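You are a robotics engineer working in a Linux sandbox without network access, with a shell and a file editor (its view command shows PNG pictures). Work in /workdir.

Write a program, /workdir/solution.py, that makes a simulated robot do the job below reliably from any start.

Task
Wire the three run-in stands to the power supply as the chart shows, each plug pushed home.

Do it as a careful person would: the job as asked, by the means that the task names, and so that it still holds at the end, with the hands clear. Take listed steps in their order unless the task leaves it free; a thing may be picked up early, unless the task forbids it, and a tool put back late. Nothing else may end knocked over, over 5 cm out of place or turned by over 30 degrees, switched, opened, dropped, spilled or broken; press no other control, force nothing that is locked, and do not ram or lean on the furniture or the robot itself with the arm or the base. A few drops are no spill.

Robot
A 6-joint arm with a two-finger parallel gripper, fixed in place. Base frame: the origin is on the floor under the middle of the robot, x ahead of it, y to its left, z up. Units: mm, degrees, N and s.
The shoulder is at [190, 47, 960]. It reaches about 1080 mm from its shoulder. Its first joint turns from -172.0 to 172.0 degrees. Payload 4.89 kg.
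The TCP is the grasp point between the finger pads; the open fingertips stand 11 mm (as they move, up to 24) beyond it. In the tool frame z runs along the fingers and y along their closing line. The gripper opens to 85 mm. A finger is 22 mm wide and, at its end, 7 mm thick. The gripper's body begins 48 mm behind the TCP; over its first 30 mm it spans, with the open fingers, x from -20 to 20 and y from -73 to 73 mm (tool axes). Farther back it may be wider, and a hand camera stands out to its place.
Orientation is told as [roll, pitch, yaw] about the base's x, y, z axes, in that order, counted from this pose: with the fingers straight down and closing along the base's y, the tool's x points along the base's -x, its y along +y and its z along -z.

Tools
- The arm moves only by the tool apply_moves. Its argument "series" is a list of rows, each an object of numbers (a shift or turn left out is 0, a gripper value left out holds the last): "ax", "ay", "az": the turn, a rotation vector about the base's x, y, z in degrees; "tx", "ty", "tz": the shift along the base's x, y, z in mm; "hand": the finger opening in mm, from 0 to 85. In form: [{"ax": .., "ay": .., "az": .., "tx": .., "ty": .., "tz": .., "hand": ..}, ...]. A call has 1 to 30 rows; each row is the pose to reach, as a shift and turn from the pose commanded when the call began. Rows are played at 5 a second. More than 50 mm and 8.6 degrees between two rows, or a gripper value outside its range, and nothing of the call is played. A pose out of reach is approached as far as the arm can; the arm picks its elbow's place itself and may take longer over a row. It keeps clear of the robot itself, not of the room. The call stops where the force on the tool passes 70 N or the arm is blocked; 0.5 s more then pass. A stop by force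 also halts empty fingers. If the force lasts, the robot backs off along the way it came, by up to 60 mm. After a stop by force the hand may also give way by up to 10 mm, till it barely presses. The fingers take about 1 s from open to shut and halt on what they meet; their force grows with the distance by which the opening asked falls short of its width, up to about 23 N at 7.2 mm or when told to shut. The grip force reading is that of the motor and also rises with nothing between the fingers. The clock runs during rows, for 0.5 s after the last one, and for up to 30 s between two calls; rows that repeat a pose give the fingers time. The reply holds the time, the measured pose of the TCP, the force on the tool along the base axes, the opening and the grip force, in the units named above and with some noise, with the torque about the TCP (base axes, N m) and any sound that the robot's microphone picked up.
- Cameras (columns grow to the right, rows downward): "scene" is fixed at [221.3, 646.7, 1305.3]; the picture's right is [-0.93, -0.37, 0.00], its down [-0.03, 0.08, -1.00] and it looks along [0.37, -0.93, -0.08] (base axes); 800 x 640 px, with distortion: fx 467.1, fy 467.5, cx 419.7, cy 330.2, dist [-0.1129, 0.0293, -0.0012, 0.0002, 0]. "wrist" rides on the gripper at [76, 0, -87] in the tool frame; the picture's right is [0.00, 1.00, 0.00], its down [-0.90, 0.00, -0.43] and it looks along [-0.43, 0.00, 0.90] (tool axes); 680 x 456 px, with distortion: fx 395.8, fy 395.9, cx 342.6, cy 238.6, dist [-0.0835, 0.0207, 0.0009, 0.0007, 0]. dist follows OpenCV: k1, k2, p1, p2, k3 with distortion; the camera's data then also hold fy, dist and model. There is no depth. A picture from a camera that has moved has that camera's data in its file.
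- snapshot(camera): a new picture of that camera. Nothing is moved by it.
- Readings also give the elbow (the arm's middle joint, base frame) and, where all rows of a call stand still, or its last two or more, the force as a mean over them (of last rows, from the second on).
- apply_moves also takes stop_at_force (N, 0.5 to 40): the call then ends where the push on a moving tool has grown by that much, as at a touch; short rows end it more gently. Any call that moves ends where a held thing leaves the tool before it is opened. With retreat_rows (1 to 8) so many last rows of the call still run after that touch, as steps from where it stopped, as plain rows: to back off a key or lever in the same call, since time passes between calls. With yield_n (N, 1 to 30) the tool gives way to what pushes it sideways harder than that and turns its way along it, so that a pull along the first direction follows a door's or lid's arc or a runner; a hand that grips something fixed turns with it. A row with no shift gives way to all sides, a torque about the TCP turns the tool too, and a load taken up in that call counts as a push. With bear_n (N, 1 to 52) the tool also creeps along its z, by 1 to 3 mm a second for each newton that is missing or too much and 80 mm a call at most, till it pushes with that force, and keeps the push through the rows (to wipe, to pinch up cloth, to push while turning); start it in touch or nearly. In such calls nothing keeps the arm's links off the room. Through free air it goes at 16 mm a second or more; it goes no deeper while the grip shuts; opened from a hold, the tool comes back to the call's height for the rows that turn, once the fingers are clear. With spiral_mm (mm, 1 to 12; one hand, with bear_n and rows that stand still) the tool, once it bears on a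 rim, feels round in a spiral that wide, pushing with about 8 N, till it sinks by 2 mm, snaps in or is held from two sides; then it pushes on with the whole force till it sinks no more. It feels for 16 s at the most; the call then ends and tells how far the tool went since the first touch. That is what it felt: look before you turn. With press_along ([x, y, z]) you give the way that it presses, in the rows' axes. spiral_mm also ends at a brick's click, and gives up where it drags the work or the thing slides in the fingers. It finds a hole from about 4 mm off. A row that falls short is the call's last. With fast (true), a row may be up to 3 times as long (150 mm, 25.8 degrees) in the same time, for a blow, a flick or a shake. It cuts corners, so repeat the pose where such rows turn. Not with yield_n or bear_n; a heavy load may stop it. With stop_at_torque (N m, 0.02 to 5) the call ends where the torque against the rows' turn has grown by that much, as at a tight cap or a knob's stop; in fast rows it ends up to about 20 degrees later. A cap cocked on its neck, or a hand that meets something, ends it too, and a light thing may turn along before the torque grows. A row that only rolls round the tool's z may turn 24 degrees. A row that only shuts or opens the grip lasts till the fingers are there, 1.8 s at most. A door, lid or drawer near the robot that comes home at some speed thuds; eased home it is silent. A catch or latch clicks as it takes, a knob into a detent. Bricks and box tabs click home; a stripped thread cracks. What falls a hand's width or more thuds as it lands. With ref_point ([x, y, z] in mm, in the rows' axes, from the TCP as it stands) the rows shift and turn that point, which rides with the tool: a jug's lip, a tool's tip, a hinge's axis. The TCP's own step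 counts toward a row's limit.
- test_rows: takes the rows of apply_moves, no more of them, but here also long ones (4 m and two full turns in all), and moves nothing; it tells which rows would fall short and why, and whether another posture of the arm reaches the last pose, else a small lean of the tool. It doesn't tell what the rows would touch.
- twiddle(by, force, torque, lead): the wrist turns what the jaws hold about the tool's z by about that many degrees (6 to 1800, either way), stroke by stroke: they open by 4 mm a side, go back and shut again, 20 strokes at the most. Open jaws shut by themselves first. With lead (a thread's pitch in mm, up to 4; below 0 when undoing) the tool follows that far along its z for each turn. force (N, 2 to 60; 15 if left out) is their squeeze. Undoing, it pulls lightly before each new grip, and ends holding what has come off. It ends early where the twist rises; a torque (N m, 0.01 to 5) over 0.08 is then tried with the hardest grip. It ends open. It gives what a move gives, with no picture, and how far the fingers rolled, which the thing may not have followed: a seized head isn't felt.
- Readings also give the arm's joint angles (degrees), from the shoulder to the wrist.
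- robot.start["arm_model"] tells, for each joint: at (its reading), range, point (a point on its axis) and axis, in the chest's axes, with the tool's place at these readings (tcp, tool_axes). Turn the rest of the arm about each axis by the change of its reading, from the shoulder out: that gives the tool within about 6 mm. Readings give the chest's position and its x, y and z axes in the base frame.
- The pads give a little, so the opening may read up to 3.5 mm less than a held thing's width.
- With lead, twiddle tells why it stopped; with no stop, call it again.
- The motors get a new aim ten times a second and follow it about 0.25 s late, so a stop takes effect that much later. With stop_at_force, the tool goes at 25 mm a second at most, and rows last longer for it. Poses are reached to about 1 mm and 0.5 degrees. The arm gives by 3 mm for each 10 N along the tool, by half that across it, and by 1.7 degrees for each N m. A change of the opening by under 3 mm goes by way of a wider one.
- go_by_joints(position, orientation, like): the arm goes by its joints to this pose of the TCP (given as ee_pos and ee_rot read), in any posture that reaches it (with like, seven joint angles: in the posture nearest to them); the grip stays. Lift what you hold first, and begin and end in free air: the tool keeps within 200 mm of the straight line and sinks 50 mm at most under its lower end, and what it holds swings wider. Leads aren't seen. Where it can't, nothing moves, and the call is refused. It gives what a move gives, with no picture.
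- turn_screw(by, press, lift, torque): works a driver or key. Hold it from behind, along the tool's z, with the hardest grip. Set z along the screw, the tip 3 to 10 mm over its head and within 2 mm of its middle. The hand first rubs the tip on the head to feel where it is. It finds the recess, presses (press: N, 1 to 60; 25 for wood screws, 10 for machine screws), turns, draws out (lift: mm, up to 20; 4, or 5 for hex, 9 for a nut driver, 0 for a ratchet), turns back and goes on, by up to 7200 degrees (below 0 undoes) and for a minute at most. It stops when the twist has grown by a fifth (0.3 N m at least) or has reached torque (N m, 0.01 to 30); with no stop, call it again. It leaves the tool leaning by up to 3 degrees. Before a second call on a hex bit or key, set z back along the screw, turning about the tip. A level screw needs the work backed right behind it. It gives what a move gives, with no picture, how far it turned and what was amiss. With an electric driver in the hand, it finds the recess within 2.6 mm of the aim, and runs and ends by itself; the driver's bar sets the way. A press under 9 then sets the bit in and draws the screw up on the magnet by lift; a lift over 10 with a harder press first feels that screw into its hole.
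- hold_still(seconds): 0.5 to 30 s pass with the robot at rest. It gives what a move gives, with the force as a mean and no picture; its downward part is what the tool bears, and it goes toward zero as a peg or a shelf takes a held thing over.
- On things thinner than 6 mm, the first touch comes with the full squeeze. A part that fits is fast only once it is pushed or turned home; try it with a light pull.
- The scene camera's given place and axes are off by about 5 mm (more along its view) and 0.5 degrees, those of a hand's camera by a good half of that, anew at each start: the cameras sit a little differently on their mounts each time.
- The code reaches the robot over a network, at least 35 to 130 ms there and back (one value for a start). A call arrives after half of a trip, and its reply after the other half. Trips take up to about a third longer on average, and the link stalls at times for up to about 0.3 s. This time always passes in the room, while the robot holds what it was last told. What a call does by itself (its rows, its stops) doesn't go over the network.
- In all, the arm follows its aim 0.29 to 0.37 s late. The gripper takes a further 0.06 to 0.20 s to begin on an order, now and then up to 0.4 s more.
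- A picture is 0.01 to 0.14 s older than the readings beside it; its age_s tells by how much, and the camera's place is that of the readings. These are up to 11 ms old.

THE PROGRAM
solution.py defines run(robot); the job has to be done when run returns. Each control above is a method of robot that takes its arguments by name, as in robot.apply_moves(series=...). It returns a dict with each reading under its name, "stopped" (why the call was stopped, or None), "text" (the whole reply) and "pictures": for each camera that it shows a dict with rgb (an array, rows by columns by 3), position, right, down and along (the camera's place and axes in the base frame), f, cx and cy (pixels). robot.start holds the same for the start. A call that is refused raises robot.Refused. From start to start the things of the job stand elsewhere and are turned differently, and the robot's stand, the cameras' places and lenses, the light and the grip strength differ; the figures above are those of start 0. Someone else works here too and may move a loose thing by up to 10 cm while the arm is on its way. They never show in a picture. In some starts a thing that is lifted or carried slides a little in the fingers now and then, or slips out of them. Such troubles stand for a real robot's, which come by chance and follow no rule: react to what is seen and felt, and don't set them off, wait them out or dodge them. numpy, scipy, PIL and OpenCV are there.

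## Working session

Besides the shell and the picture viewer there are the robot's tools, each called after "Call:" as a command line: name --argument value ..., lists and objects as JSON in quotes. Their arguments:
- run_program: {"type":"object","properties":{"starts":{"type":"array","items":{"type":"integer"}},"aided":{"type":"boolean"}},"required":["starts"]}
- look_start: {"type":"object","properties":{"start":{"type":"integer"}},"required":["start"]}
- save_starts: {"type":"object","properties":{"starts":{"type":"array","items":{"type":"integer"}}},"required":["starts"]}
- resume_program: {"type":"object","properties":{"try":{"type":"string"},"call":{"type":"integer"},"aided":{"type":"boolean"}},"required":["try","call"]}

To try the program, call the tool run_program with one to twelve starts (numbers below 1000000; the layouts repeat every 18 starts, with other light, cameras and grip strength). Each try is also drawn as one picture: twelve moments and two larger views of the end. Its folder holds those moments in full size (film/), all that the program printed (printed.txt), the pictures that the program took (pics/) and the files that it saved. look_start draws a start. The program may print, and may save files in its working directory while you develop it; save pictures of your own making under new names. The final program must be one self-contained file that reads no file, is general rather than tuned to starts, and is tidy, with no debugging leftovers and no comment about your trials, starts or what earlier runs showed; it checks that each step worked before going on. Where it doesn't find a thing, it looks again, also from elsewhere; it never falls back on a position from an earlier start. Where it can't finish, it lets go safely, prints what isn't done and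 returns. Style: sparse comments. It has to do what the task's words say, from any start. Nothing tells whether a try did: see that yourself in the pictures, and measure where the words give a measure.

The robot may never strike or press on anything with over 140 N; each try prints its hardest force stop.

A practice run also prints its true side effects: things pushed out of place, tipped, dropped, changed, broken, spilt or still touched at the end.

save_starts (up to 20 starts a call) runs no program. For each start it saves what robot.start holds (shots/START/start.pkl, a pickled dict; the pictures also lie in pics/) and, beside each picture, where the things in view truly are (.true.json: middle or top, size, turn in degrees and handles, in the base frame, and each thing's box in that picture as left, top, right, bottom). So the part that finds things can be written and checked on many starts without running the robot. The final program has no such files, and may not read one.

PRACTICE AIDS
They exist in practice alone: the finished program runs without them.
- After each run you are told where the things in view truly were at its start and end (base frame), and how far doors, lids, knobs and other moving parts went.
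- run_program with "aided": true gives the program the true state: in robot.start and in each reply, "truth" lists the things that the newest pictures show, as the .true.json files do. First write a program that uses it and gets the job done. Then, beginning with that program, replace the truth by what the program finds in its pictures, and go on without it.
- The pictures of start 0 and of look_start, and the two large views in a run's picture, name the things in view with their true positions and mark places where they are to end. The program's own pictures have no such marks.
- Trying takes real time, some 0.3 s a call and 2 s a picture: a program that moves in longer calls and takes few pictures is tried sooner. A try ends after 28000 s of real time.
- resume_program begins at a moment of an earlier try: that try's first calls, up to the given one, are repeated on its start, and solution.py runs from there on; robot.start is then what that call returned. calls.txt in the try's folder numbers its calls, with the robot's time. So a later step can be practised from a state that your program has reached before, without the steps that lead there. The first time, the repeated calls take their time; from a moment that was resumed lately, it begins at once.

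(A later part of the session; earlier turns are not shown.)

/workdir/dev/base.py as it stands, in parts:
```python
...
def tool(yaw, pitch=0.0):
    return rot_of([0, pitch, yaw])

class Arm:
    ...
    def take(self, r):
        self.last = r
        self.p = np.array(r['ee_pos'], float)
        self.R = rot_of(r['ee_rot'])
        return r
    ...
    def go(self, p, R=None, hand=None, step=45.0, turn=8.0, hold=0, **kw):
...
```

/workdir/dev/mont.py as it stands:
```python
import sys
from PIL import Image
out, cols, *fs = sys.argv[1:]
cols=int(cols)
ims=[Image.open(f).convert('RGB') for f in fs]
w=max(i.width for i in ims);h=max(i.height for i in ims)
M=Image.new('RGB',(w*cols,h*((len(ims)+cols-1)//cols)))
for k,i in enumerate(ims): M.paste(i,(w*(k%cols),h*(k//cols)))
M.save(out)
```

View /workdir/pics/m.png

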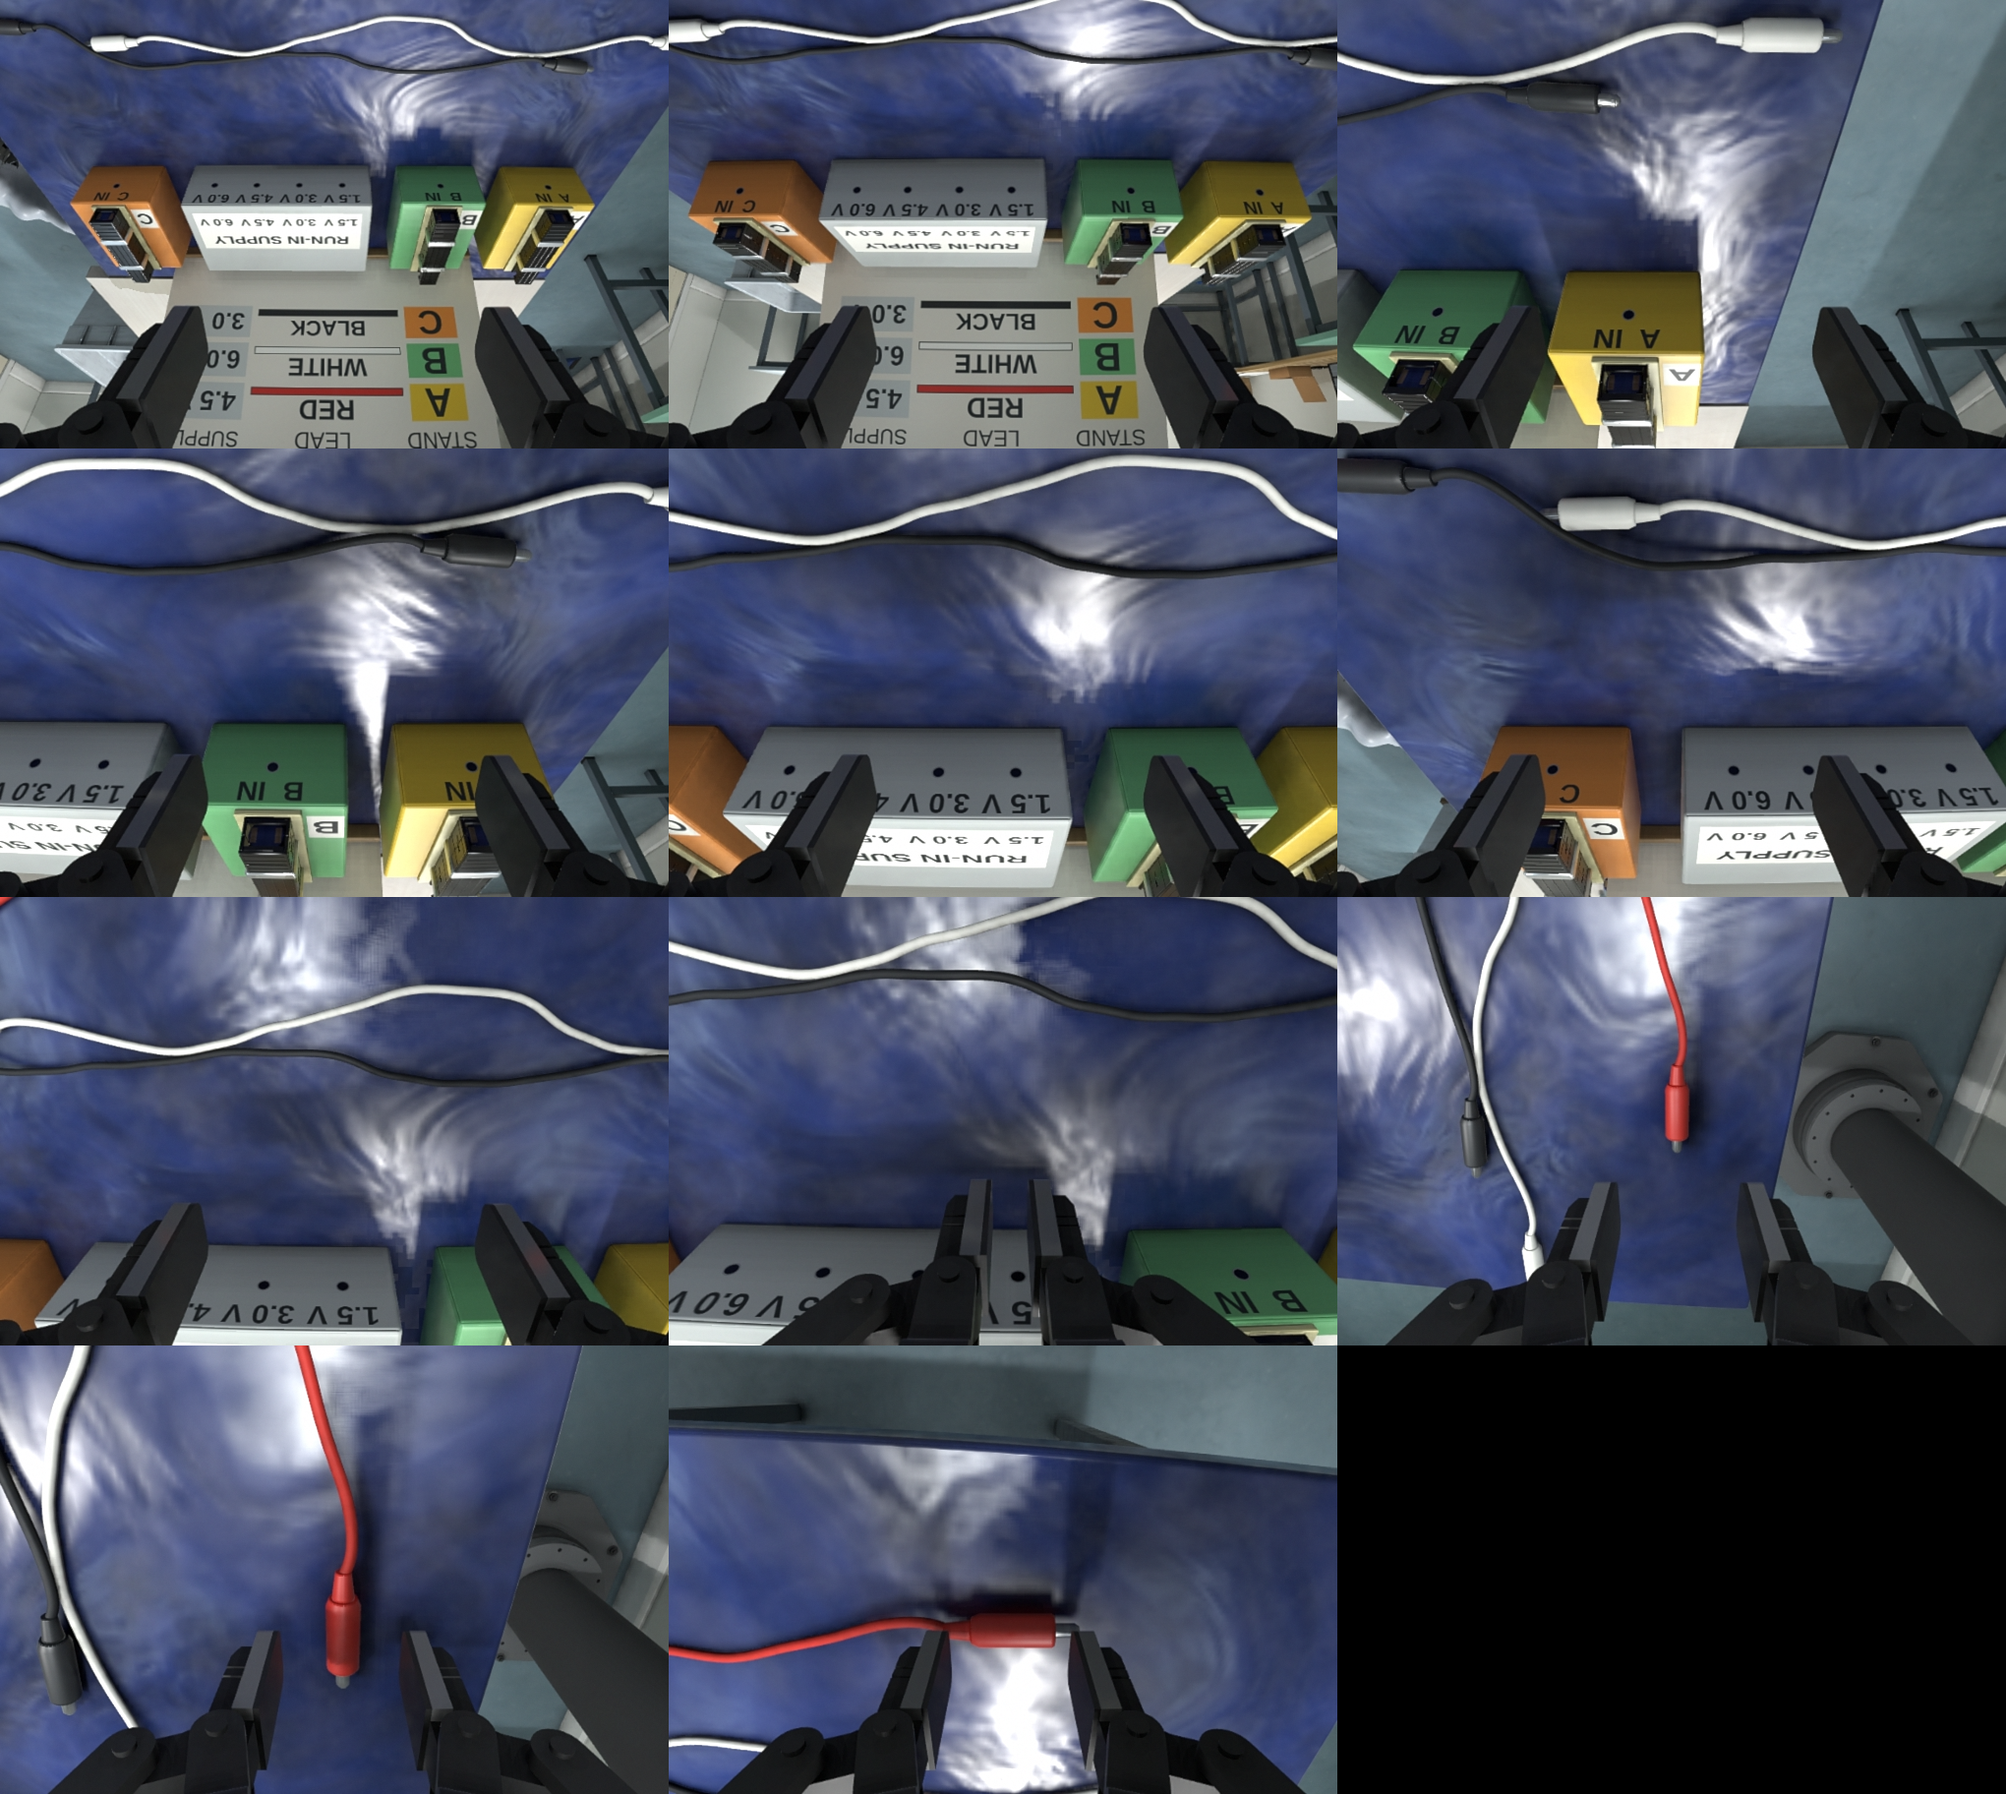

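```bash
cd /workdir; cat > dev/cam.py <<'EOF'
import numpy as np, cv2, json
from PIL import Image
class Cam:
    def __init__(s, d, rgb=None):
        s.rgb = d.get('rgb') if rgb is None else rgb
        s.c = np.array(d['position'], float)
        M = np.array([d['right'], d['down'], d['along']], float)
        u, _, vt = np.linalg.svd(M); s.M = u @ vt
        s.K = np.array([[d['f'], 0, d['cx']], [0, d.get('fy', d['f']), d['cy']], [0, 0, 1]], float)
        s.dist = np.array(d.get('dist', [0]*5), float)
    def proj(s, P):
        P = np.asarray(P, float)
        q = (P - s.c) @ s.M.T
        x, y = q[..., 0] / q[..., 2], q[..., 1] / q[..., 2]
        k1, k2, p1, p2, k3 = s.dist
        r = x*x + y*y; g = 1 + r*(k1 + r*(k2 + r*k3))
        return np.stack([s.K[0,0]*(x*g + 2*p1*x*y + p2*(r+2*x*x)) + s.K[0,2], s.K[1,1]*(y*g + p1*(r+2*y*y) + 2*p2*x*y) + s.K[1,2]], -1)
    def ray(s, uv):
        uv = np.asarray(uv, float)
        n = cv2.undistortPointsIter(uv.reshape(-1,1,2), s.K, s.dist, None, None, (3, 30, 1e-8)).reshape(-1,2)
        d = np.c_[n, np.ones(len(n))] @ s.M
        return (d / np.linalg.norm(d, axis=1, keepdims=True)).reshape(uv.shape[:-1] + (3,))
    def onz(s, uv, z):
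        d = s.ray(uv); return s.c + d * ((z - s.c[2]) / d[..., 2:3])
    def onplane(s, uv, p, n):
        d = s.ray(uv); return s.c + d * (((np.array(p) - s.c) @ n) / (d @ n))[..., None]
    def ortho(s, o, u, v, w, h):
        a, b = np.meshgrid(np.arange(w), np.arange(h))
        P = np.array(o, float) + a[..., None]*np.array(u, float) + b[..., None]*np.array(v, float)
        m = s.proj(P).astype(np.float32)
        return cv2.remap(s.rgb, m[...,0], m[...,1], cv2.INTER_CUBIC)
def load(f):
    f = f.replace('.png', '')
    return Cam(json.load(open(f + '.json')), np.array(Image.open(f + '.png').convert('RGB')))
def tri(obs):
    A = np.zeros((3,3)); b = np.zeros(3)
    for c, uv in obs:
        d = c.ray(uv); Q = np.eye(3) - np.outer(d, d); A += Q; b += Q @ c.c
    p = np.linalg.solve(A, b)
    return p, [np.round(c.proj(p) - uv, 1) for c, uv in obs]
def blob(c, uv, r=8):
    u, v = int(uv[0]), int(uv[1])
    g = c.rgb[v-r:v+r+1, u-r:u+r+1].astype(float).sum(2)
    t = (np.median(g) + g.min()) / 2
    from scipy import ndimage as ni
    L, n = ni.label(g < t); k = L[np.unravel_index(g.argmin(), g.shape)]
    y, x = ni.center_of_mass(L == k)
    return np.array([u-r+x, v-r+y])
EOF
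cat > dev/t1.py <<'EOF'
from cam import *
D='runs/002_start0/pics/%03d_wrist'
C={i:load(D%i) for i in (2,4,7,9,11,13,16,18,21,23,25)}
S={'A':[(2,(557,189)),(4,(601,195)),(7,(296,320)),(9,(479,323))],
'B':[(2,(445,188)),(4,(470,193)),(7,(102,317)),(9,(277,323)),(18,(581,383))],
'1.5':[(2,(348,188)),(4,(349,192)),(9,(105,320)),(11,(353,329)),(13,(624,324)),(16,(349,395)),(18,(355,385))],
'3':[(2,(304,188)),(4,(295,192)),(9,(36,319)),(11,(274,329)),(13,(552,325)),(16,(268,394))],
'4.5':[(2,(261,188)),(4,(243,192)),(13,(479,326)),(18,(157,382))],
'6':[(2,(218,188)),(4,(191,193)),(11,(123,326)),(13,(403,327)),(18,(63,378))],
'C':[(2,(118,189)),(4,(72,194)),(13,(219,325))]}
for k,o in S.items():
    p,r=tri([(C[i],blob(C[i],uv,5 if i<5 else 9)) for i,uv in o]); print(k,p.round(1),r)
from PIL import Image
Image.fromarray(C[25].ortho([440,-340,754.3],[0,.1,0],[.1,0,0],900,500)).save('pics/a.png')
EOF
PYTHONPATH=dev python3 dev/t1.py
```

```text
Traceback (most recent call last):
  File "/workdir/dev/t1.py", line 1, in <module>
    from cam import *
  File "/workdir/dev/cam.py", line 1, in <module>
    import numpy as np, cv2, json
ModuleNotFoundError: No module named 'cv2'
```

View /workdir/pics/a.png

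```text
The path /workdir/pics/a.png does not exist. Please provide a valid path.
```

View /workdir/runs/002_start0/film.png

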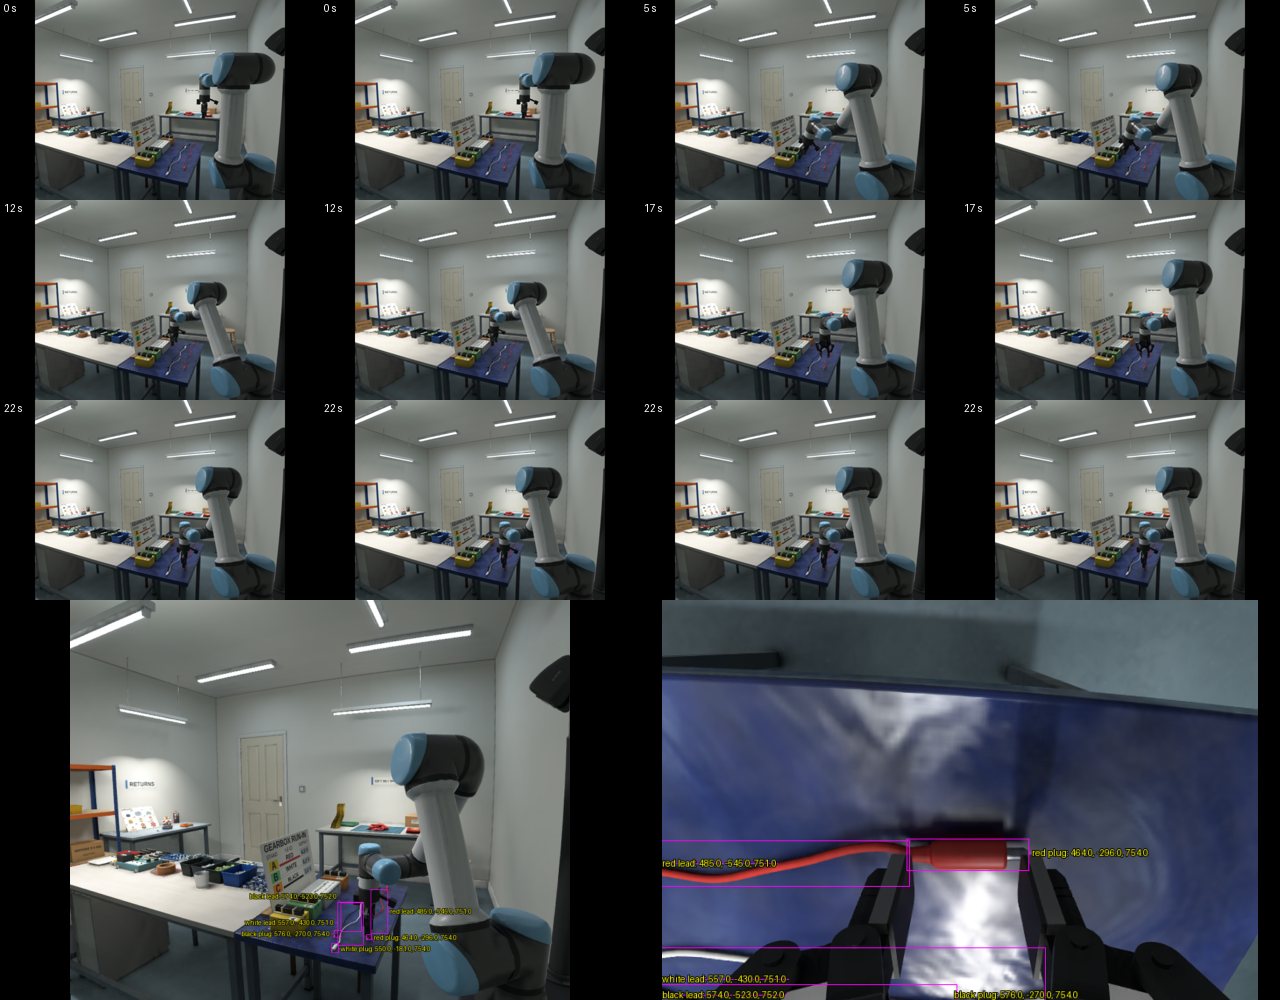

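```bash
cd /workdir; echo $PYTHONPATH; python3 dev/t1.py
```

```text
A [ 698.5 -248.   787.6] [array([-0.4, -0.7]), array([-0.8,  0.7]), array([-0.2,  0.4]), array([ 1.8, -0.2])]
B [ 700.4 -367.6  786.1] [array([-0.7,  0. ]), array([-1.1,  0.7]), array([0. , 0.8]), array([1.4, 0.1]), array([ 1.3, -2.7])]
1.5 [ 700.4 -473.8  786.2] [array([-0.9,  0.2]), array([-0.4,  1.1]), array([0.3, 1. ]), array([ 0.7, -0.4]), array([-0.3, -0.8]), array([ 0.4, -0.6]), array([ 1.3, -1.6])]
3 [ 700.3 -519.7  786. ] [array([-0.7,  0.1]), array([-0.2,  0.9]), array([0.3, 0.9]), array([ 1. , -0.7]), array([ 0.2, -1. ]), array([ 0.1, -0.7])]
4.5 [ 700.9 -565.7  785.5] [array([-0.5,  0.3]), array([-0. ,  0.9]), array([ 0.2, -1. ]), array([ 1.2, -1. ])]
6 [ 700.7 -611.8  785.4] [array([-0.5,  0.4]), array([-0.1,  0.9]), array([ 0.9, -0.5]), array([ 0.3, -0.9]), array([ 0.1, -1. ])]
C [ 701.7 -723.4  784.1] [array([-0.6,  0.3]), array([0.3, 0.4]), array([ 0.7, -1.1])]
```

View /workdir/pics/a.png

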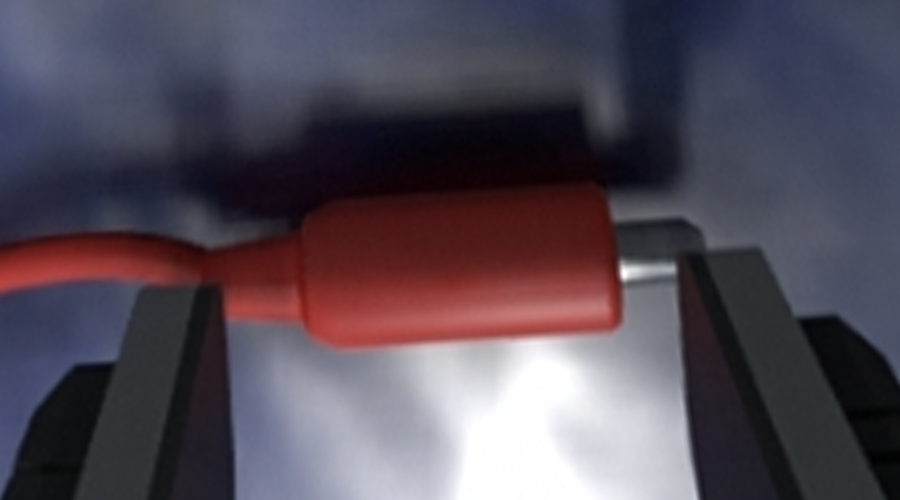

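```bash
cd /workdir; cat dev/base.py > solution.py; cat >> solution.py <<'EOF'

def run(robot):
    a = Arm(robot)
    def show(name, r):
        t = r['text'].split('\n')
        print(name, '|', ' | '.join(l for l in t if not l.startswith(('chest', 'elbow', 'joint'))))
    def snap():
        r = robot.snapshot(camera='wrist')
        print('   truth', [(t['name'], t['centre'], t.get('yaw'), t.get('tilt')) for t in r.get('truth', []) if 'plug' in t['name']])
    R = tool(94)
    show('over', a.go([464, -296, 860], R, hand=28, hold=2))
    show('over', a.go([464, -296, 785], R, hold=2))
    show('touch', a.go([464, -296, 760], R, step=3, stop_at_force=4))
    show('still', a.take(robot.hold_still(seconds=0.5)))
    p = a.p + [0, 0, 2.0]
    show('up', a.go(p, R, hold=2))
    snap()
    show('grip', a.go(p, R, hand=0, hold=2))
    snap()
    show('lift', a.go(p + [0, 0, 60], R, step=15, hold=2))
    snap()
    dz = p[2] - 754.3
    show('carry', a.go([640, -248, 830], tool(0), step=20, turn=6, hold=2))
    snap()
    show('front', a.go([665, -248, 786 + dz], tool(0), step=10, hold=2))
    snap()
    show('touch', a.go([690, -248, 786 + dz], tool(0), step=1.5, stop_at_force=3))
    snap()
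    r = a.take(robot.apply_moves(series=[{}] * 3, bear_n=15, spiral_mm=5, press_along=[1, 0, 0]))
    show('spiral', r)
    a.cp, a.cR = a.p.copy(), a.R.copy()
    snap()
    show('still', a.take(robot.hold_still(seconds=0.5)))
    show('open', a.go(a.cp, hand=26, hold=2))
    snap()
    show('up', a.go(a.cp + [-30, 0, 60], step=15, hold=2))
    snap()
    show('side', a.go([640, -248, 830], tool(45, -10), hand=85, hold=2))
    snap()
    show('over', a.go([520, -480, 1100], tool(0, 0), hold=2))
    snap()
EOF
```

```text
(no output)
```

Call:
run_program --starts '[0]' --aided true

```text
start 0: the program ran to its end; ended at 37 s after 27 calls; force stops 0; side effects: none; picture: runs/003_start0/film.png
truly, at the start (base frame, mm): red lead middle [485.0, -545.0, 751.0]; red plug middle [464.0, -296.0, 754.0], turned 4.0 degrees; red plug middle [499.0, -794.0, 754.0], turned -176.0 degrees; white lead middle [557.0, -430.0, 751.0]; white plug middle [550.0, -181.0, 754.0], turned 1.0 degrees; white plug middle [556.0, -681.0, 754.0], turned -179.0 degrees; black lead middle [574.0, -523.0, 752.0]; black plug middle [576.0, -270.0, 754.0], turned -4.0 degrees; black plug middle [539.0, -768.0, 754.0], turned 176.0 degrees
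truly, at the end (base frame, mm): red lead middle [545.0, -427.0, 758.0]; red plug middle [685.0, -250.0, 785.0], turned -128.0 degrees; red plug middle [494.0, -669.0, 754.0], turned 179.0 degrees; white lead middle [557.0, -430.0, 751.0]; white plug middle [550.0, -181.0, 754.0], turned 1.0 degrees; white plug middle [556.0, -681.0, 754.0], turned -179.0 degrees; black lead middle [574.0, -523.0, 752.0]; black plug middle [576.0, -270.0, 754.0], turned -4.0 degrees; black plug middle [539.0, -768.0, 754.0], turned 176.0 degrees
r is held from two sides; the commanded pose is now the measured one
   truth [('red plug', [685.0, -250.0, 785.0], -135.0, 87), ('white plug', [550.0, -181.0, 754.0], 1.0, 90), ('white plug', [556.0, -681.0, 754.0], -179.0, 90), ('black plug', [576.0, -270.0, 754.0], -4.0, 90), ('black plug', [539.0, -768.0, 754.0], 176.0, 90)]
still | time: 27.4 | ee_pos: [685.9, -250.2, 804.4] | ee_rot: [0.3, 1.5, 0.5] | wrist_force: [0.1, 0.0, -0.7] | mean force: [-0.43, -0.02, -0.23] | torque: [0.0, -0.06, -0.04] | gripper_width: 12.6 | grip_force: 22.5
open | time: 29.0 | ee_pos: [685.9, -250.2, 804.4] | ee_rot: [0.3, 1.5, 0.5] | wrist_force: [0.7, -0.3, -0.8] | mean force: [-0.09, 0.0, -0.07] | torque: [-0.02, -0.01, -0.01] | gripper_width: 26.1 | grip_force: 0.0
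   truth [('red plug', [685.0, -250.0, 785.0], -128.0, 88), ('white plug', [550.0, -181.0, 754.0], 1.0, 90), ('white plug', [556.0, -681.0, 754.0], -179.0, 90), ('black plug', [576.0, -270.0, 754.0], -4.0, 90), ('black plug', [539.0, -768.0, 754.0], 176.0, 90)]
up | time: 31.2 | ee_pos: [656.0, -249.3, 863.7] | ee_rot: [0.3, 1.5, 0.5] | wrist_force: [0.5, 0.0, -0.2] | mean force: [-0.5, 0.04, 0.34] | torque: [0.01, 0.03, -0.01] | gripper_width: 26.1 | grip_force: 0.1
   truth [('red plug', [685.0, -250.0, 785.0], -128.0, 88), ('white plug', [550.0, -181.0, 754.0], 1.0, 90), ('white plug', [556.0, -681.0, 754.0], -179.0, 90), ('black plug', [576.0, -270.0, 754.0], -4.0, 90), ('black plug', [539.0, -768.0, 754.0], 176.0, 90)]
side | time: 33.7 | ee_pos: [639.6, -247.4, 830.1] | ee_rot: [0.0, -10.1, 44.8] | wrist_force: [-0.7, 0.2, 0.3] | mean force: [-0.08, 0.09, 0.2] | torque: [0.02, -0.03, -0.02] | gripper_width: 85.3 | grip_force: 0.1
   truth [('red plug', [685.0, -250.0, 785.0], -128.0, 88), ('white plug', [550.0, -181.0, 754.0], 1.0, 90), ('white plug', [556.0, -681.0, 754.0], -179.0, 90), ('black plug', [576.0, -270.0, 754.0], -4.0, 90), ('black plug', [539.0, -768.0, 754.0], 176.0, 90)]
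over | time: 36.7 | ee_pos: [522.5, -479.5, 1100.7] | ee_rot: [-0.1, -0.1, 0.1] | wrist_force: [0.1, 0.4, 0.0] | mean force: [-0.5, -0.25, 0.6] | torque: [-0.02, 0.0, 0.01] | gripper_width: 85.3 | grip_force: 0.1
   truth [('red plug', [685.0, -250.0, 785.0], -128.0, 88), ('red plug', [494.0, -669.0, 754.0], 179.0, 90), ('white plug', [550.0, -181.0, 754.0], 1.0, 90), ('white plug', [556.0, -681.0, 754.0], -179.0, 90), ('black plug', [576.0, -270.0, 754.0], -4.0, 90), ('black plug', [539.0, -768.0, 754.0], 176.0, 90)]
```

```bash
cd /workdir; d=$(ls -d runs/* | tail -1); cat $d/printed.txt; python3 dev/mont.py pics/m.png 3 $(ls $d/pics/*wrist.png | tail -n +3)
```

```text
over | time: 3.5 | ee_pos: [464.9, -297.2, 860.9] | ee_rot: [-0.1, -0.2, 94.1] | wrist_force: [0.0, -0.3, -0.1] | mean force: [0.35, 0.0, -0.29] | torque: [0.01, 0.01, 0.03] | gripper_width: 27.7 | grip_force: 0.0
over | time: 5.1 | ee_pos: [463.5, -295.9, 785.5] | ee_rot: [0.0, 0.0, 94.0] | wrist_force: [0.3, 0.2, -0.1] | mean force: [0.25, -0.31, -0.41] | torque: [0.02, 0.02, 0.01] | gripper_width: 27.7 | grip_force: 0.1
touch | time: 7.2 | ee_pos: [463.9, -296.1, 771.6] | ee_rot: [0.0, 0.0, 94.1] | wrist_force: [0.8, 0.6, 1.5] | torque: [-0.01, -0.03, 0.0] | gripper_width: 27.7 | grip_force: 0.1 | stopped in row 7: the force on the tool changed by as much as was asked; the commanded pose now lies on the row's line, as far along as the tool got
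still | time: 8.2 | ee_pos: [463.5, -295.3, 771.6] | ee_rot: [0.0, 0.0, 94.0] | wrist_force: [-1.1, -0.3, 0.7] | mean force: [0.13, -0.03, 0.36] | torque: [-0.01, -0.03, -0.02] | gripper_width: 27.7 | grip_force: 0.1
up | time: 9.6 | ee_pos: [463.7, -295.2, 773.7] | ee_rot: [0.0, 0.0, 94.0] | wrist_force: [0.2, -0.7, -0.2] | mean force: [0.05, -0.03, -0.12] | torque: [-0.03, 0.0, 0.0] | gripper_width: 27.7 | grip_force: 0.1
   truth [('red plug', [464.0, -296.0, 754.0], 4.0, 90), ('white plug', [550.0, -181.0, 754.0], 1.0, 90), ('white plug', [556.0, -681.0, 754.0], -179.0, 90), ('black plug', [576.0, -270.0, 754.0], -4.0, 90), ('black plug', [539.0, -768.0, 754.0], 176.0, 90)]
grip | time: 11.5 | ee_pos: [463.7, -295.2, 773.6] | ee_rot: [0.0, 0.0, 94.0] | wrist_force: [-0.2, 0.7, -0.1] | mean force: [-0.25, -0.02, 0.02] | torque: [-0.01, 0.02, -0.01] | gripper_width: 12.6 | grip_force: 22.8
   truth [('red plug', [464.0, -296.0, 754.0], 4.0, 90), ('white plug', [550.0, -181.0, 754.0], 1.0, 90), ('white plug', [556.0, -681.0, 754.0], -179.0, 90), ('black plug', [576.0, -270.0, 754.0], -4.0, 90), ('black plug', [539.0, -768.0, 754.0], 176.0, 90)]
lift | time: 13.5 | ee_pos: [461.5, -293.9, 834.3] | ee_rot: [0.0, 0.0, 94.0] | wrist_force: [-0.2, -0.2, 0.2] | mean force: [-0.17, 0.05, -0.14] | torque: [0.02, -0.02, 0.0] | gripper_width: 12.6 | grip_force: 22.6
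   truth [('red plug', [462.0, -295.0, 815.0], 5.0, 90), ('white plug', [550.0, -181.0, 754.0], 1.0, 90), ('white plug', [556.0, -681.0, 754.0], -179.0, 90), ('black plug', [576.0, -270.0, 754.0], -4.0, 90), ('black plug', [539.0, -768.0, 754.0], 176.0, 90)]
carry | time: 18.0 | ee_pos: [639.3, -248.3, 829.4] | ee_rot: [0.1, 0.1, 0.1] | wrist_force: [0.2, 0.5, -0.3] | mean force: [0.18, 0.11, -0.08] | torque: [0.01, 0.02, 0.03] | gripper_width: 12.6 | grip_force: 23.1
   truth [('red plug', [638.0, -248.0, 810.0], -96.0, 90), ('white plug', [550.0, -181.0, 754.0], 1.0, 90), ('white plug', [556.0, -681.0, 754.0], -179.0, 90), ('black plug', [576.0, -270.0, 754.0], -4.0, 90), ('black plug', [539.0, -768.0, 754.0], 176.0, 90)]
front | time: 20.0 | ee_pos: [665.5, -248.0, 805.4] | ee_rot: [0.1, 0.1, 0.1] | wrist_force: [0.2, 0.4, 0.0] | mean force: [-0.05, 0.03, -0.05] | torque: [-0.01, 0.0, -0.01] | gripper_width: 12.6 | grip_force: 23.3
   truth [('red plug', [665.0, -248.0, 786.0], -97.0, 90), ('white plug', [550.0, -181.0, 754.0], 1.0, 90), ('white plug', [556.0, -681.0, 754.0], -179.0, 90), ('black plug', [576.0, -270.0, 754.0], -4.0, 90), ('black plug', [539.0, -768.0, 754.0], 176.0, 90)]
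touch | time: 22.9 | ee_pos: [677.0, -249.6, 804.4] | ee_rot: [0.0, 0.3, 0.0] | wrist_force: [0.3, -2.7, -3.2] | torque: [-0.1, 0.04, -0.03] | gripper_width: 12.6 | grip_force: 22.6 | stopped in row 11: the force on the tool changed by as much as was asked; the commanded pose now lies on the row's line, as far along as the tool got
   truth [('red plug', [676.0, -250.0, 785.0], -118.0, 88), ('white plug', [550.0, -181.0, 754.0], 1.0, 90), ('white plug', [556.0, -681.0, 754.0], -179.0, 90), ('black plug', [576.0, -270.0, 754.0], -4.0, 90), ('black plug', [539.0, -768.0, 754.0], 176.0, 90)]
spiral | time: 26.2 | ee_pos: [685.9, -250.2, 804.4] | ee_rot: [0.3, 1.5, 0.5] | wrist_force: [-1.1, 0.1, -0.3] | mean force: [-6.4, -1.92, -1.78] | torque: [0.01, -0.05, -0.02] | gripper_width: 12.6 | grip_force: 22.7 | the tool went since the first touch: [7.0, -0.6, 0.1] | heard: snap | stopped in row 3: it sank and bears again, or is held from two sides; the commanded pose is now the measured one
   truth [('red plug', [685.0, -250.0, 785.0], -135.0, 87), ('white plug', [550.0, -181.0, 754.0], 1.0, 90), ('white plug', [556.0, -681.0, 754.0], -179.0, 90), ('black plug', [576.0, -270.0, 754.0], -4.0, 90), ('black plug', [539.0, -768.0, 754.0], 176.0, 90)]
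still | time: 27.4 | ee_pos: [685.9, -250.2, 804.4] | ee_rot: [0.3, 1.5, 0.5] | wrist_force: [0.1, 0.0, -0.7] | mean force: [-0.43, -0.02, -0.23] | torque: [0.0, -0.06, -0.04] | gripper_width: 12.6 | grip_force: 22.5
open | time: 29.0 | ee_pos: [685.9, -250.2, 804.4] | ee_rot: [0.3, 1.5, 0.5] | wrist_force: [0.7, -0.3, -0.8] | mean force: [-0.09, 0.0, -0.07] | torque: [-0.02, -0.01, -0.01] | gripper_width: 26.1 | grip_force: 0.0
   truth [('red plug', [685.0, -250.0, 785.0], -128.0, 88), ('white plug', [550.0, -181.0, 754.0], 1.0, 90), ('white plug', [556.0, -681.0, 754.0], -179.0, 90), ('black plug', [576.0, -270.0, 754.0], -4.0, 90), ('black plug', [539.0, -768.0, 754.0], 176.0, 90)]
up | time: 31.2 | ee_pos: [656.0, -249.3, 863.7] | ee_rot: [0.3, 1.5, 0.5] | wrist_force: [0.5, 0.0, -0.2] | mean force: [-0.5, 0.04, 0.34] | torque: [0.01, 0.03, -0.01] | gripper_width: 26.1 | grip_force: 0.1
   truth [('red plug', [685.0, -250.0, 785.0], -128.0, 88), ('white plug', [550.0, -181.0, 754.0], 1.0, 90), ('white plug', [556.0, -681.0, 754.0], -179.0, 90), ('black plug', [576.0, -270.0, 754.0], -4.0, 90), ('black plug', [539.0, -768.0, 754.0], 176.0, 90)]
side | time: 33.7 | ee_pos: [639.6, -247.4, 830.1] | ee_rot: [0.0, -10.1, 44.8] | wrist_force: [-0.7, 0.2, 0.3] | mean force: [-0.08, 0.09, 0.2] | torque: [0.02, -0.03, -0.02] | gripper_width: 85.3 | grip_force: 0.1
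   truth [('red plug', [685.0, -250.0, 785.0], -128.0, 88), ('white plug', [550.0, -181.0, 754.0], 1.0, 90), ('white plug', [556.0, -681.0, 754.0], -179.0, 90), ('black plug', [576.0, -270.0, 754.0], -4.0, 90), ('black plug', [539.0, -768.0, 754.0], 176.0, 90)]
over | time: 36.7 | ee_pos: [522.5, -479.5, 1100.7] | ee_rot: [-0.1, -0.1, 0.1] | wrist_force: [0.1, 0.4, 0.0] | mean force: [-0.5, -0.25, 0.6] | torque: [-0.02, 0.0, 0.01] | gripper_width: 85.3 | grip_force: 0.1
   truth [('red plug', [685.0, -250.0, 785.0], -128.0, 88), ('red plug', [494.0, -669.0, 754.0], 179.0, 90), ('white plug', [550.0, -181.0, 754.0], 1.0, 90), ('white plug', [556.0, -681.0, 754.0], -179.0, 90), ('black plug', [576.0, -270.0, 754.0], -4.0, 90), ('black plug', [539.0, -768.0, 754.0], 176.0, 90)]
```

View /workdir/pics/m.png

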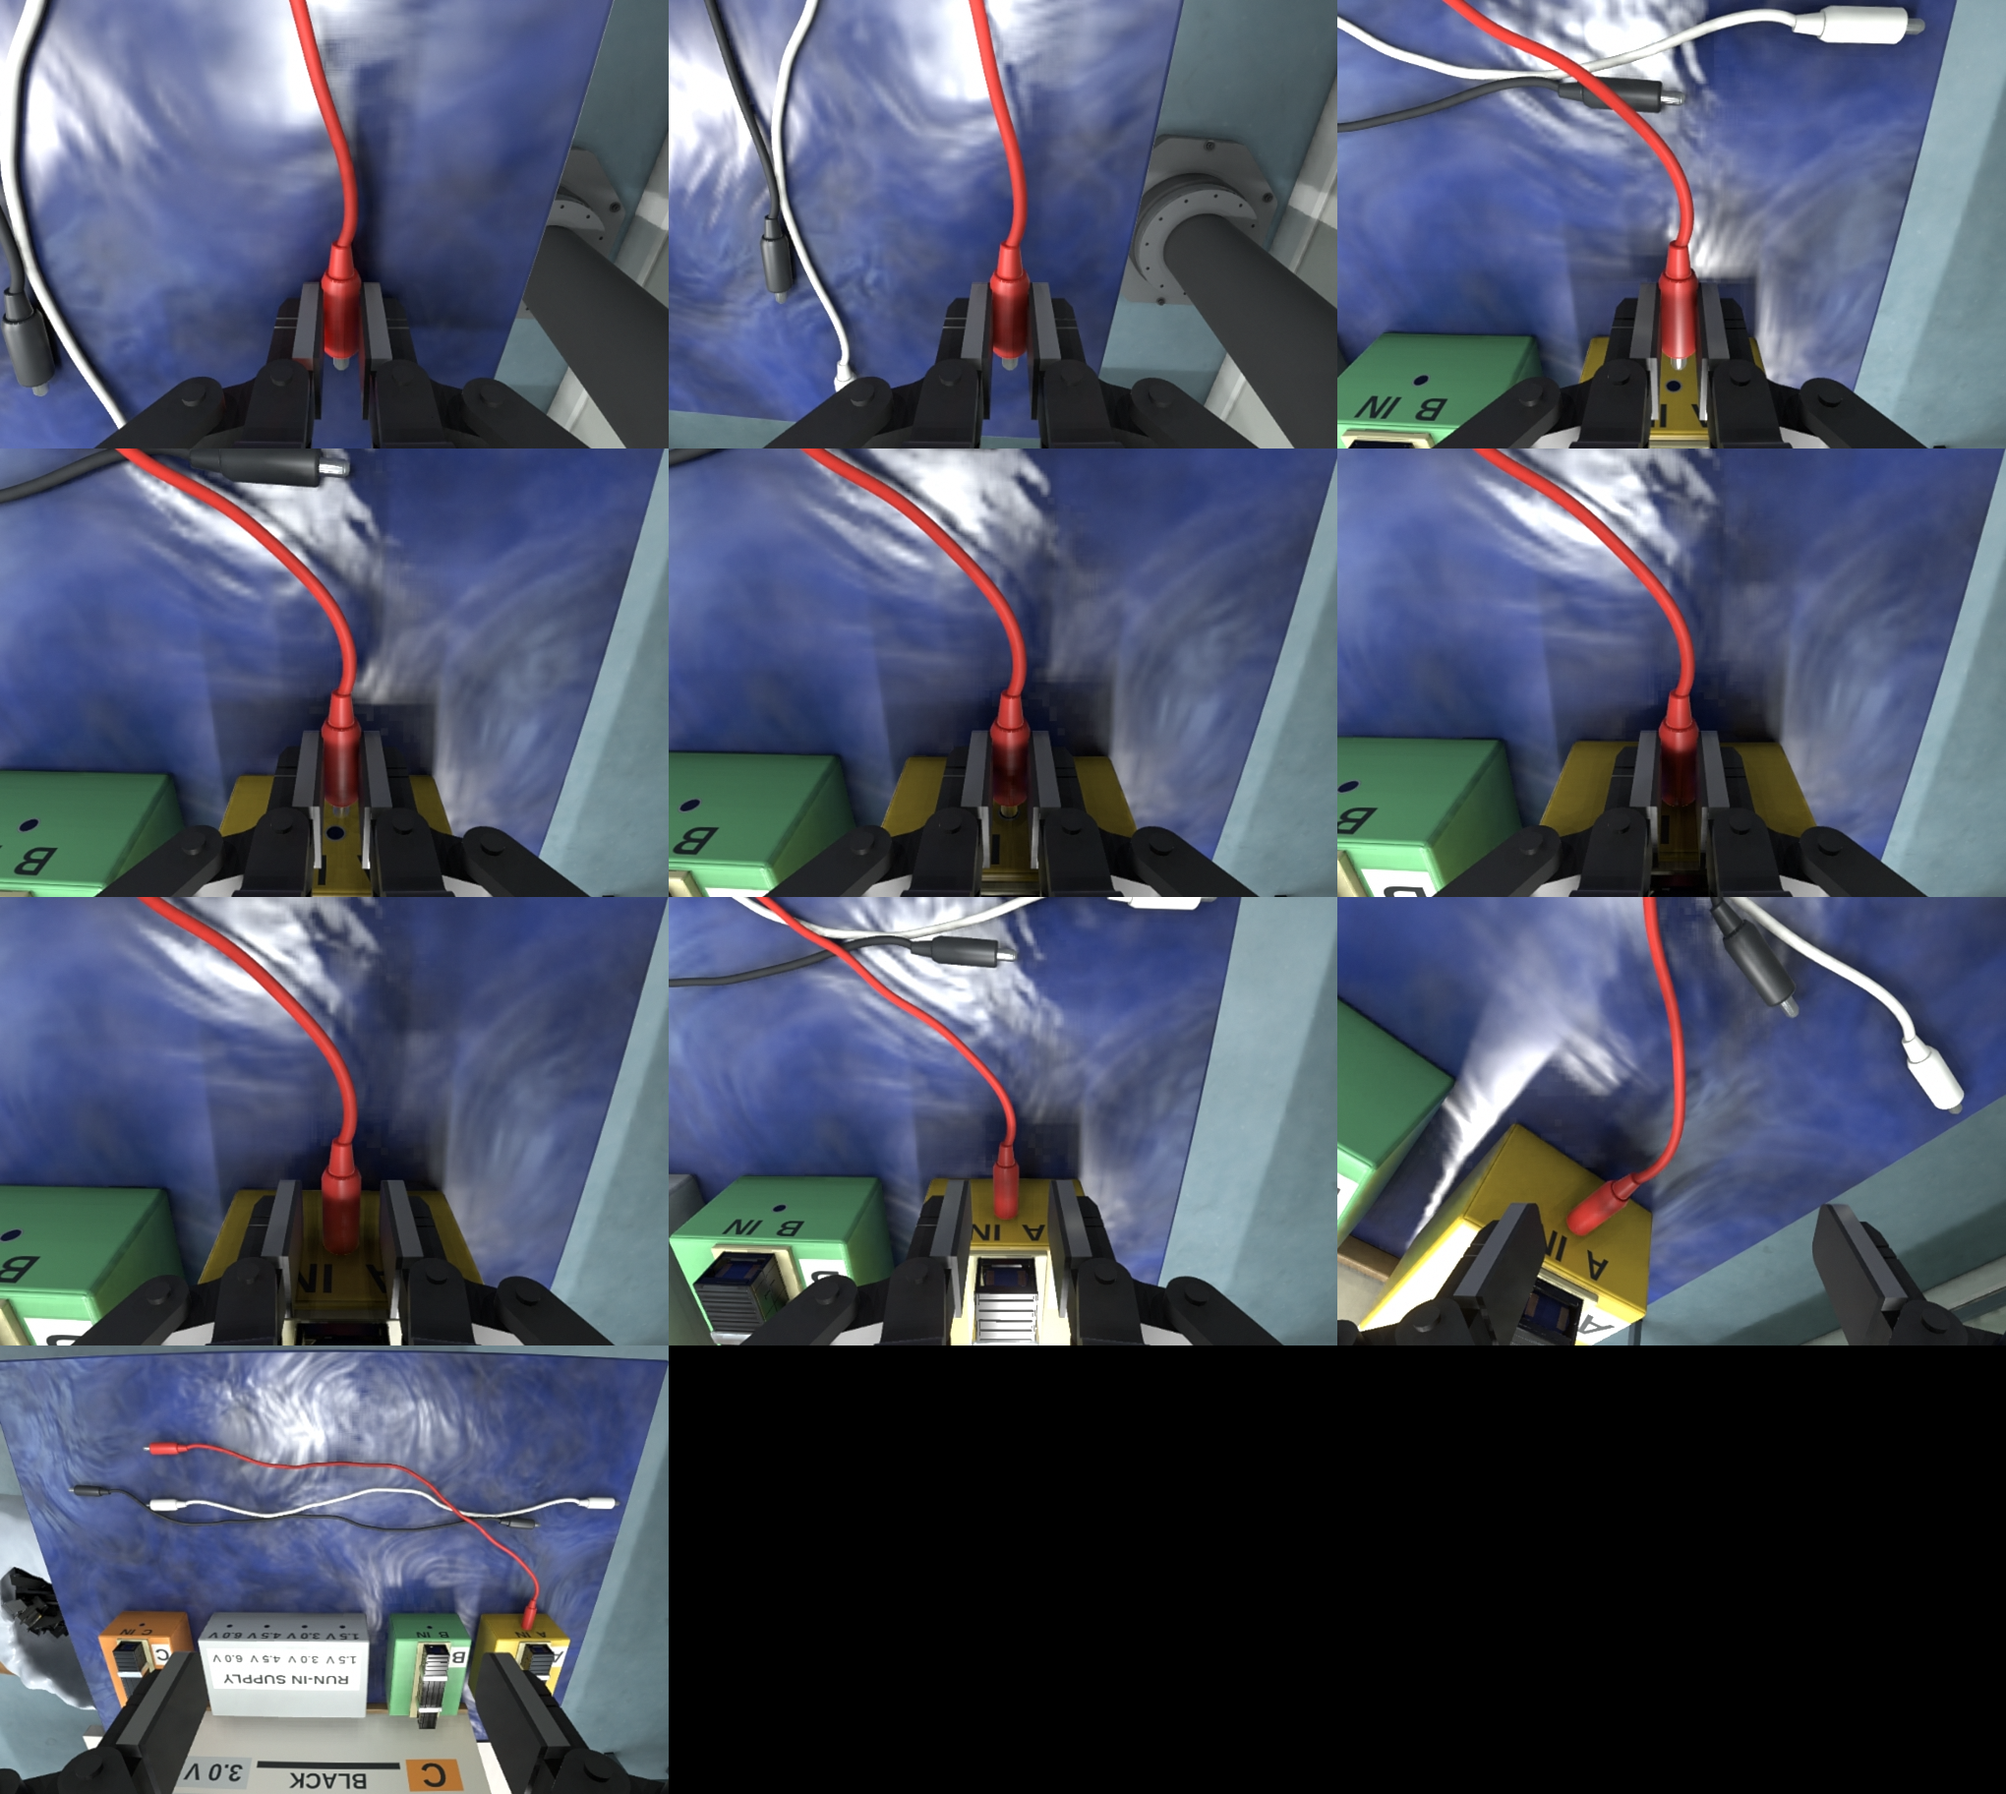

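```bash
cd /workdir; cat > dev/t2.py <<'EOF'
from cam import *
D='runs/002_start0/pics/%03d_wrist'
C={i:load(D%i) for i in (2,4,7,9,11,13,16,18,21,23,25)}
from PIL import Image
# front face ortho: y from -180 to -800, z from 880 to 740
a=C[4].ortho([701,-180,880],[0,-.4,0],[0,0,-.4],1550,350)
b=C[2].ortho([860,-180,818],[0,-.4,0],[-.4,0,0],1550,450)
c=C[4].ortho([888,-180,1060],[0,-.4,0],[0,0,-.4],1550,650)
M=np.vstack([a,b,c]).copy()
for k in range(0,1550,125): cv2.line(M,(k,0),(k,15),(255,0,0),1); cv2.putText(M,str(int(-180-k*.4)),(k,28),0,.5,(255,0,0))
for k in range(0,350,25): cv2.line(M,(0,k),(15,k),(255,0,0),1); cv2.putText(M,str(int(880-k*.4)),(18,k+4),0,.4,(255,255,0))
for k in range(0,450,25): cv2.line(M,(0,350+k),(15,350+k),(255,0,0),1); cv2.putText(M,str(int(860-k*.4)),(18,350+k+4),0,.4,(255,255,0))
for k in range(0,650,25): cv2.line(M,(0,800+k),(15,800+k),(255,0,0),1); cv2.putText(M,str(int(1060-k*.4)),(18,800+k+4),0,.4,(255,255,0))
Image.fromarray(M).save('pics/a.png')
ims=[]
for s,box in ((3,(30,20,380,370)),(6,(380,20,580,220)),(9,(490,260,650,420)),(16,(0,80,200,280))):
    ims.append(np.array(Image.open(f'shots/{s}/pics/000_scene.png').convert('RGB').crop(box).resize((500,500),Image.LANCZOS)))
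Image.fromarray((255*(np.hstack(ims)/255.)**.55).astype(np.uint8)).save('pics/b.png')
EOF
python3 dev/t2.py; grep -h -o '{"name": "run-in[^}]*}' shots/*/pics/*.true.json | head -3
```

```text
{"name": "run-in chart", "centre": [838.0, -350.0, 902.0], "size": [420.0, 72.0, 308.0], "yaw": -90.0, "tilt": 0, "foot_top_z": [748.0, 1056.0], "box": [333, 181, 437, 320]}
{"name": "run-in chart", "centre": [838.0, -350.0, 902.0], "size": [420.0, 72.0, 308.0], "yaw": -90.0, "tilt": 0, "foot_top_z": [748.0, 1056.0], "box": [-20, 297, 272, 490]}
{"name": "run-in chart", "centre": [911.0, 133.0, 902.0], "size": [420.0, 72.0, 308.0], "yaw": -45.0, "tilt": 0, "foot_top_z": [748.0, 1056.0], "box": [403, 195, 623, 358]}
```

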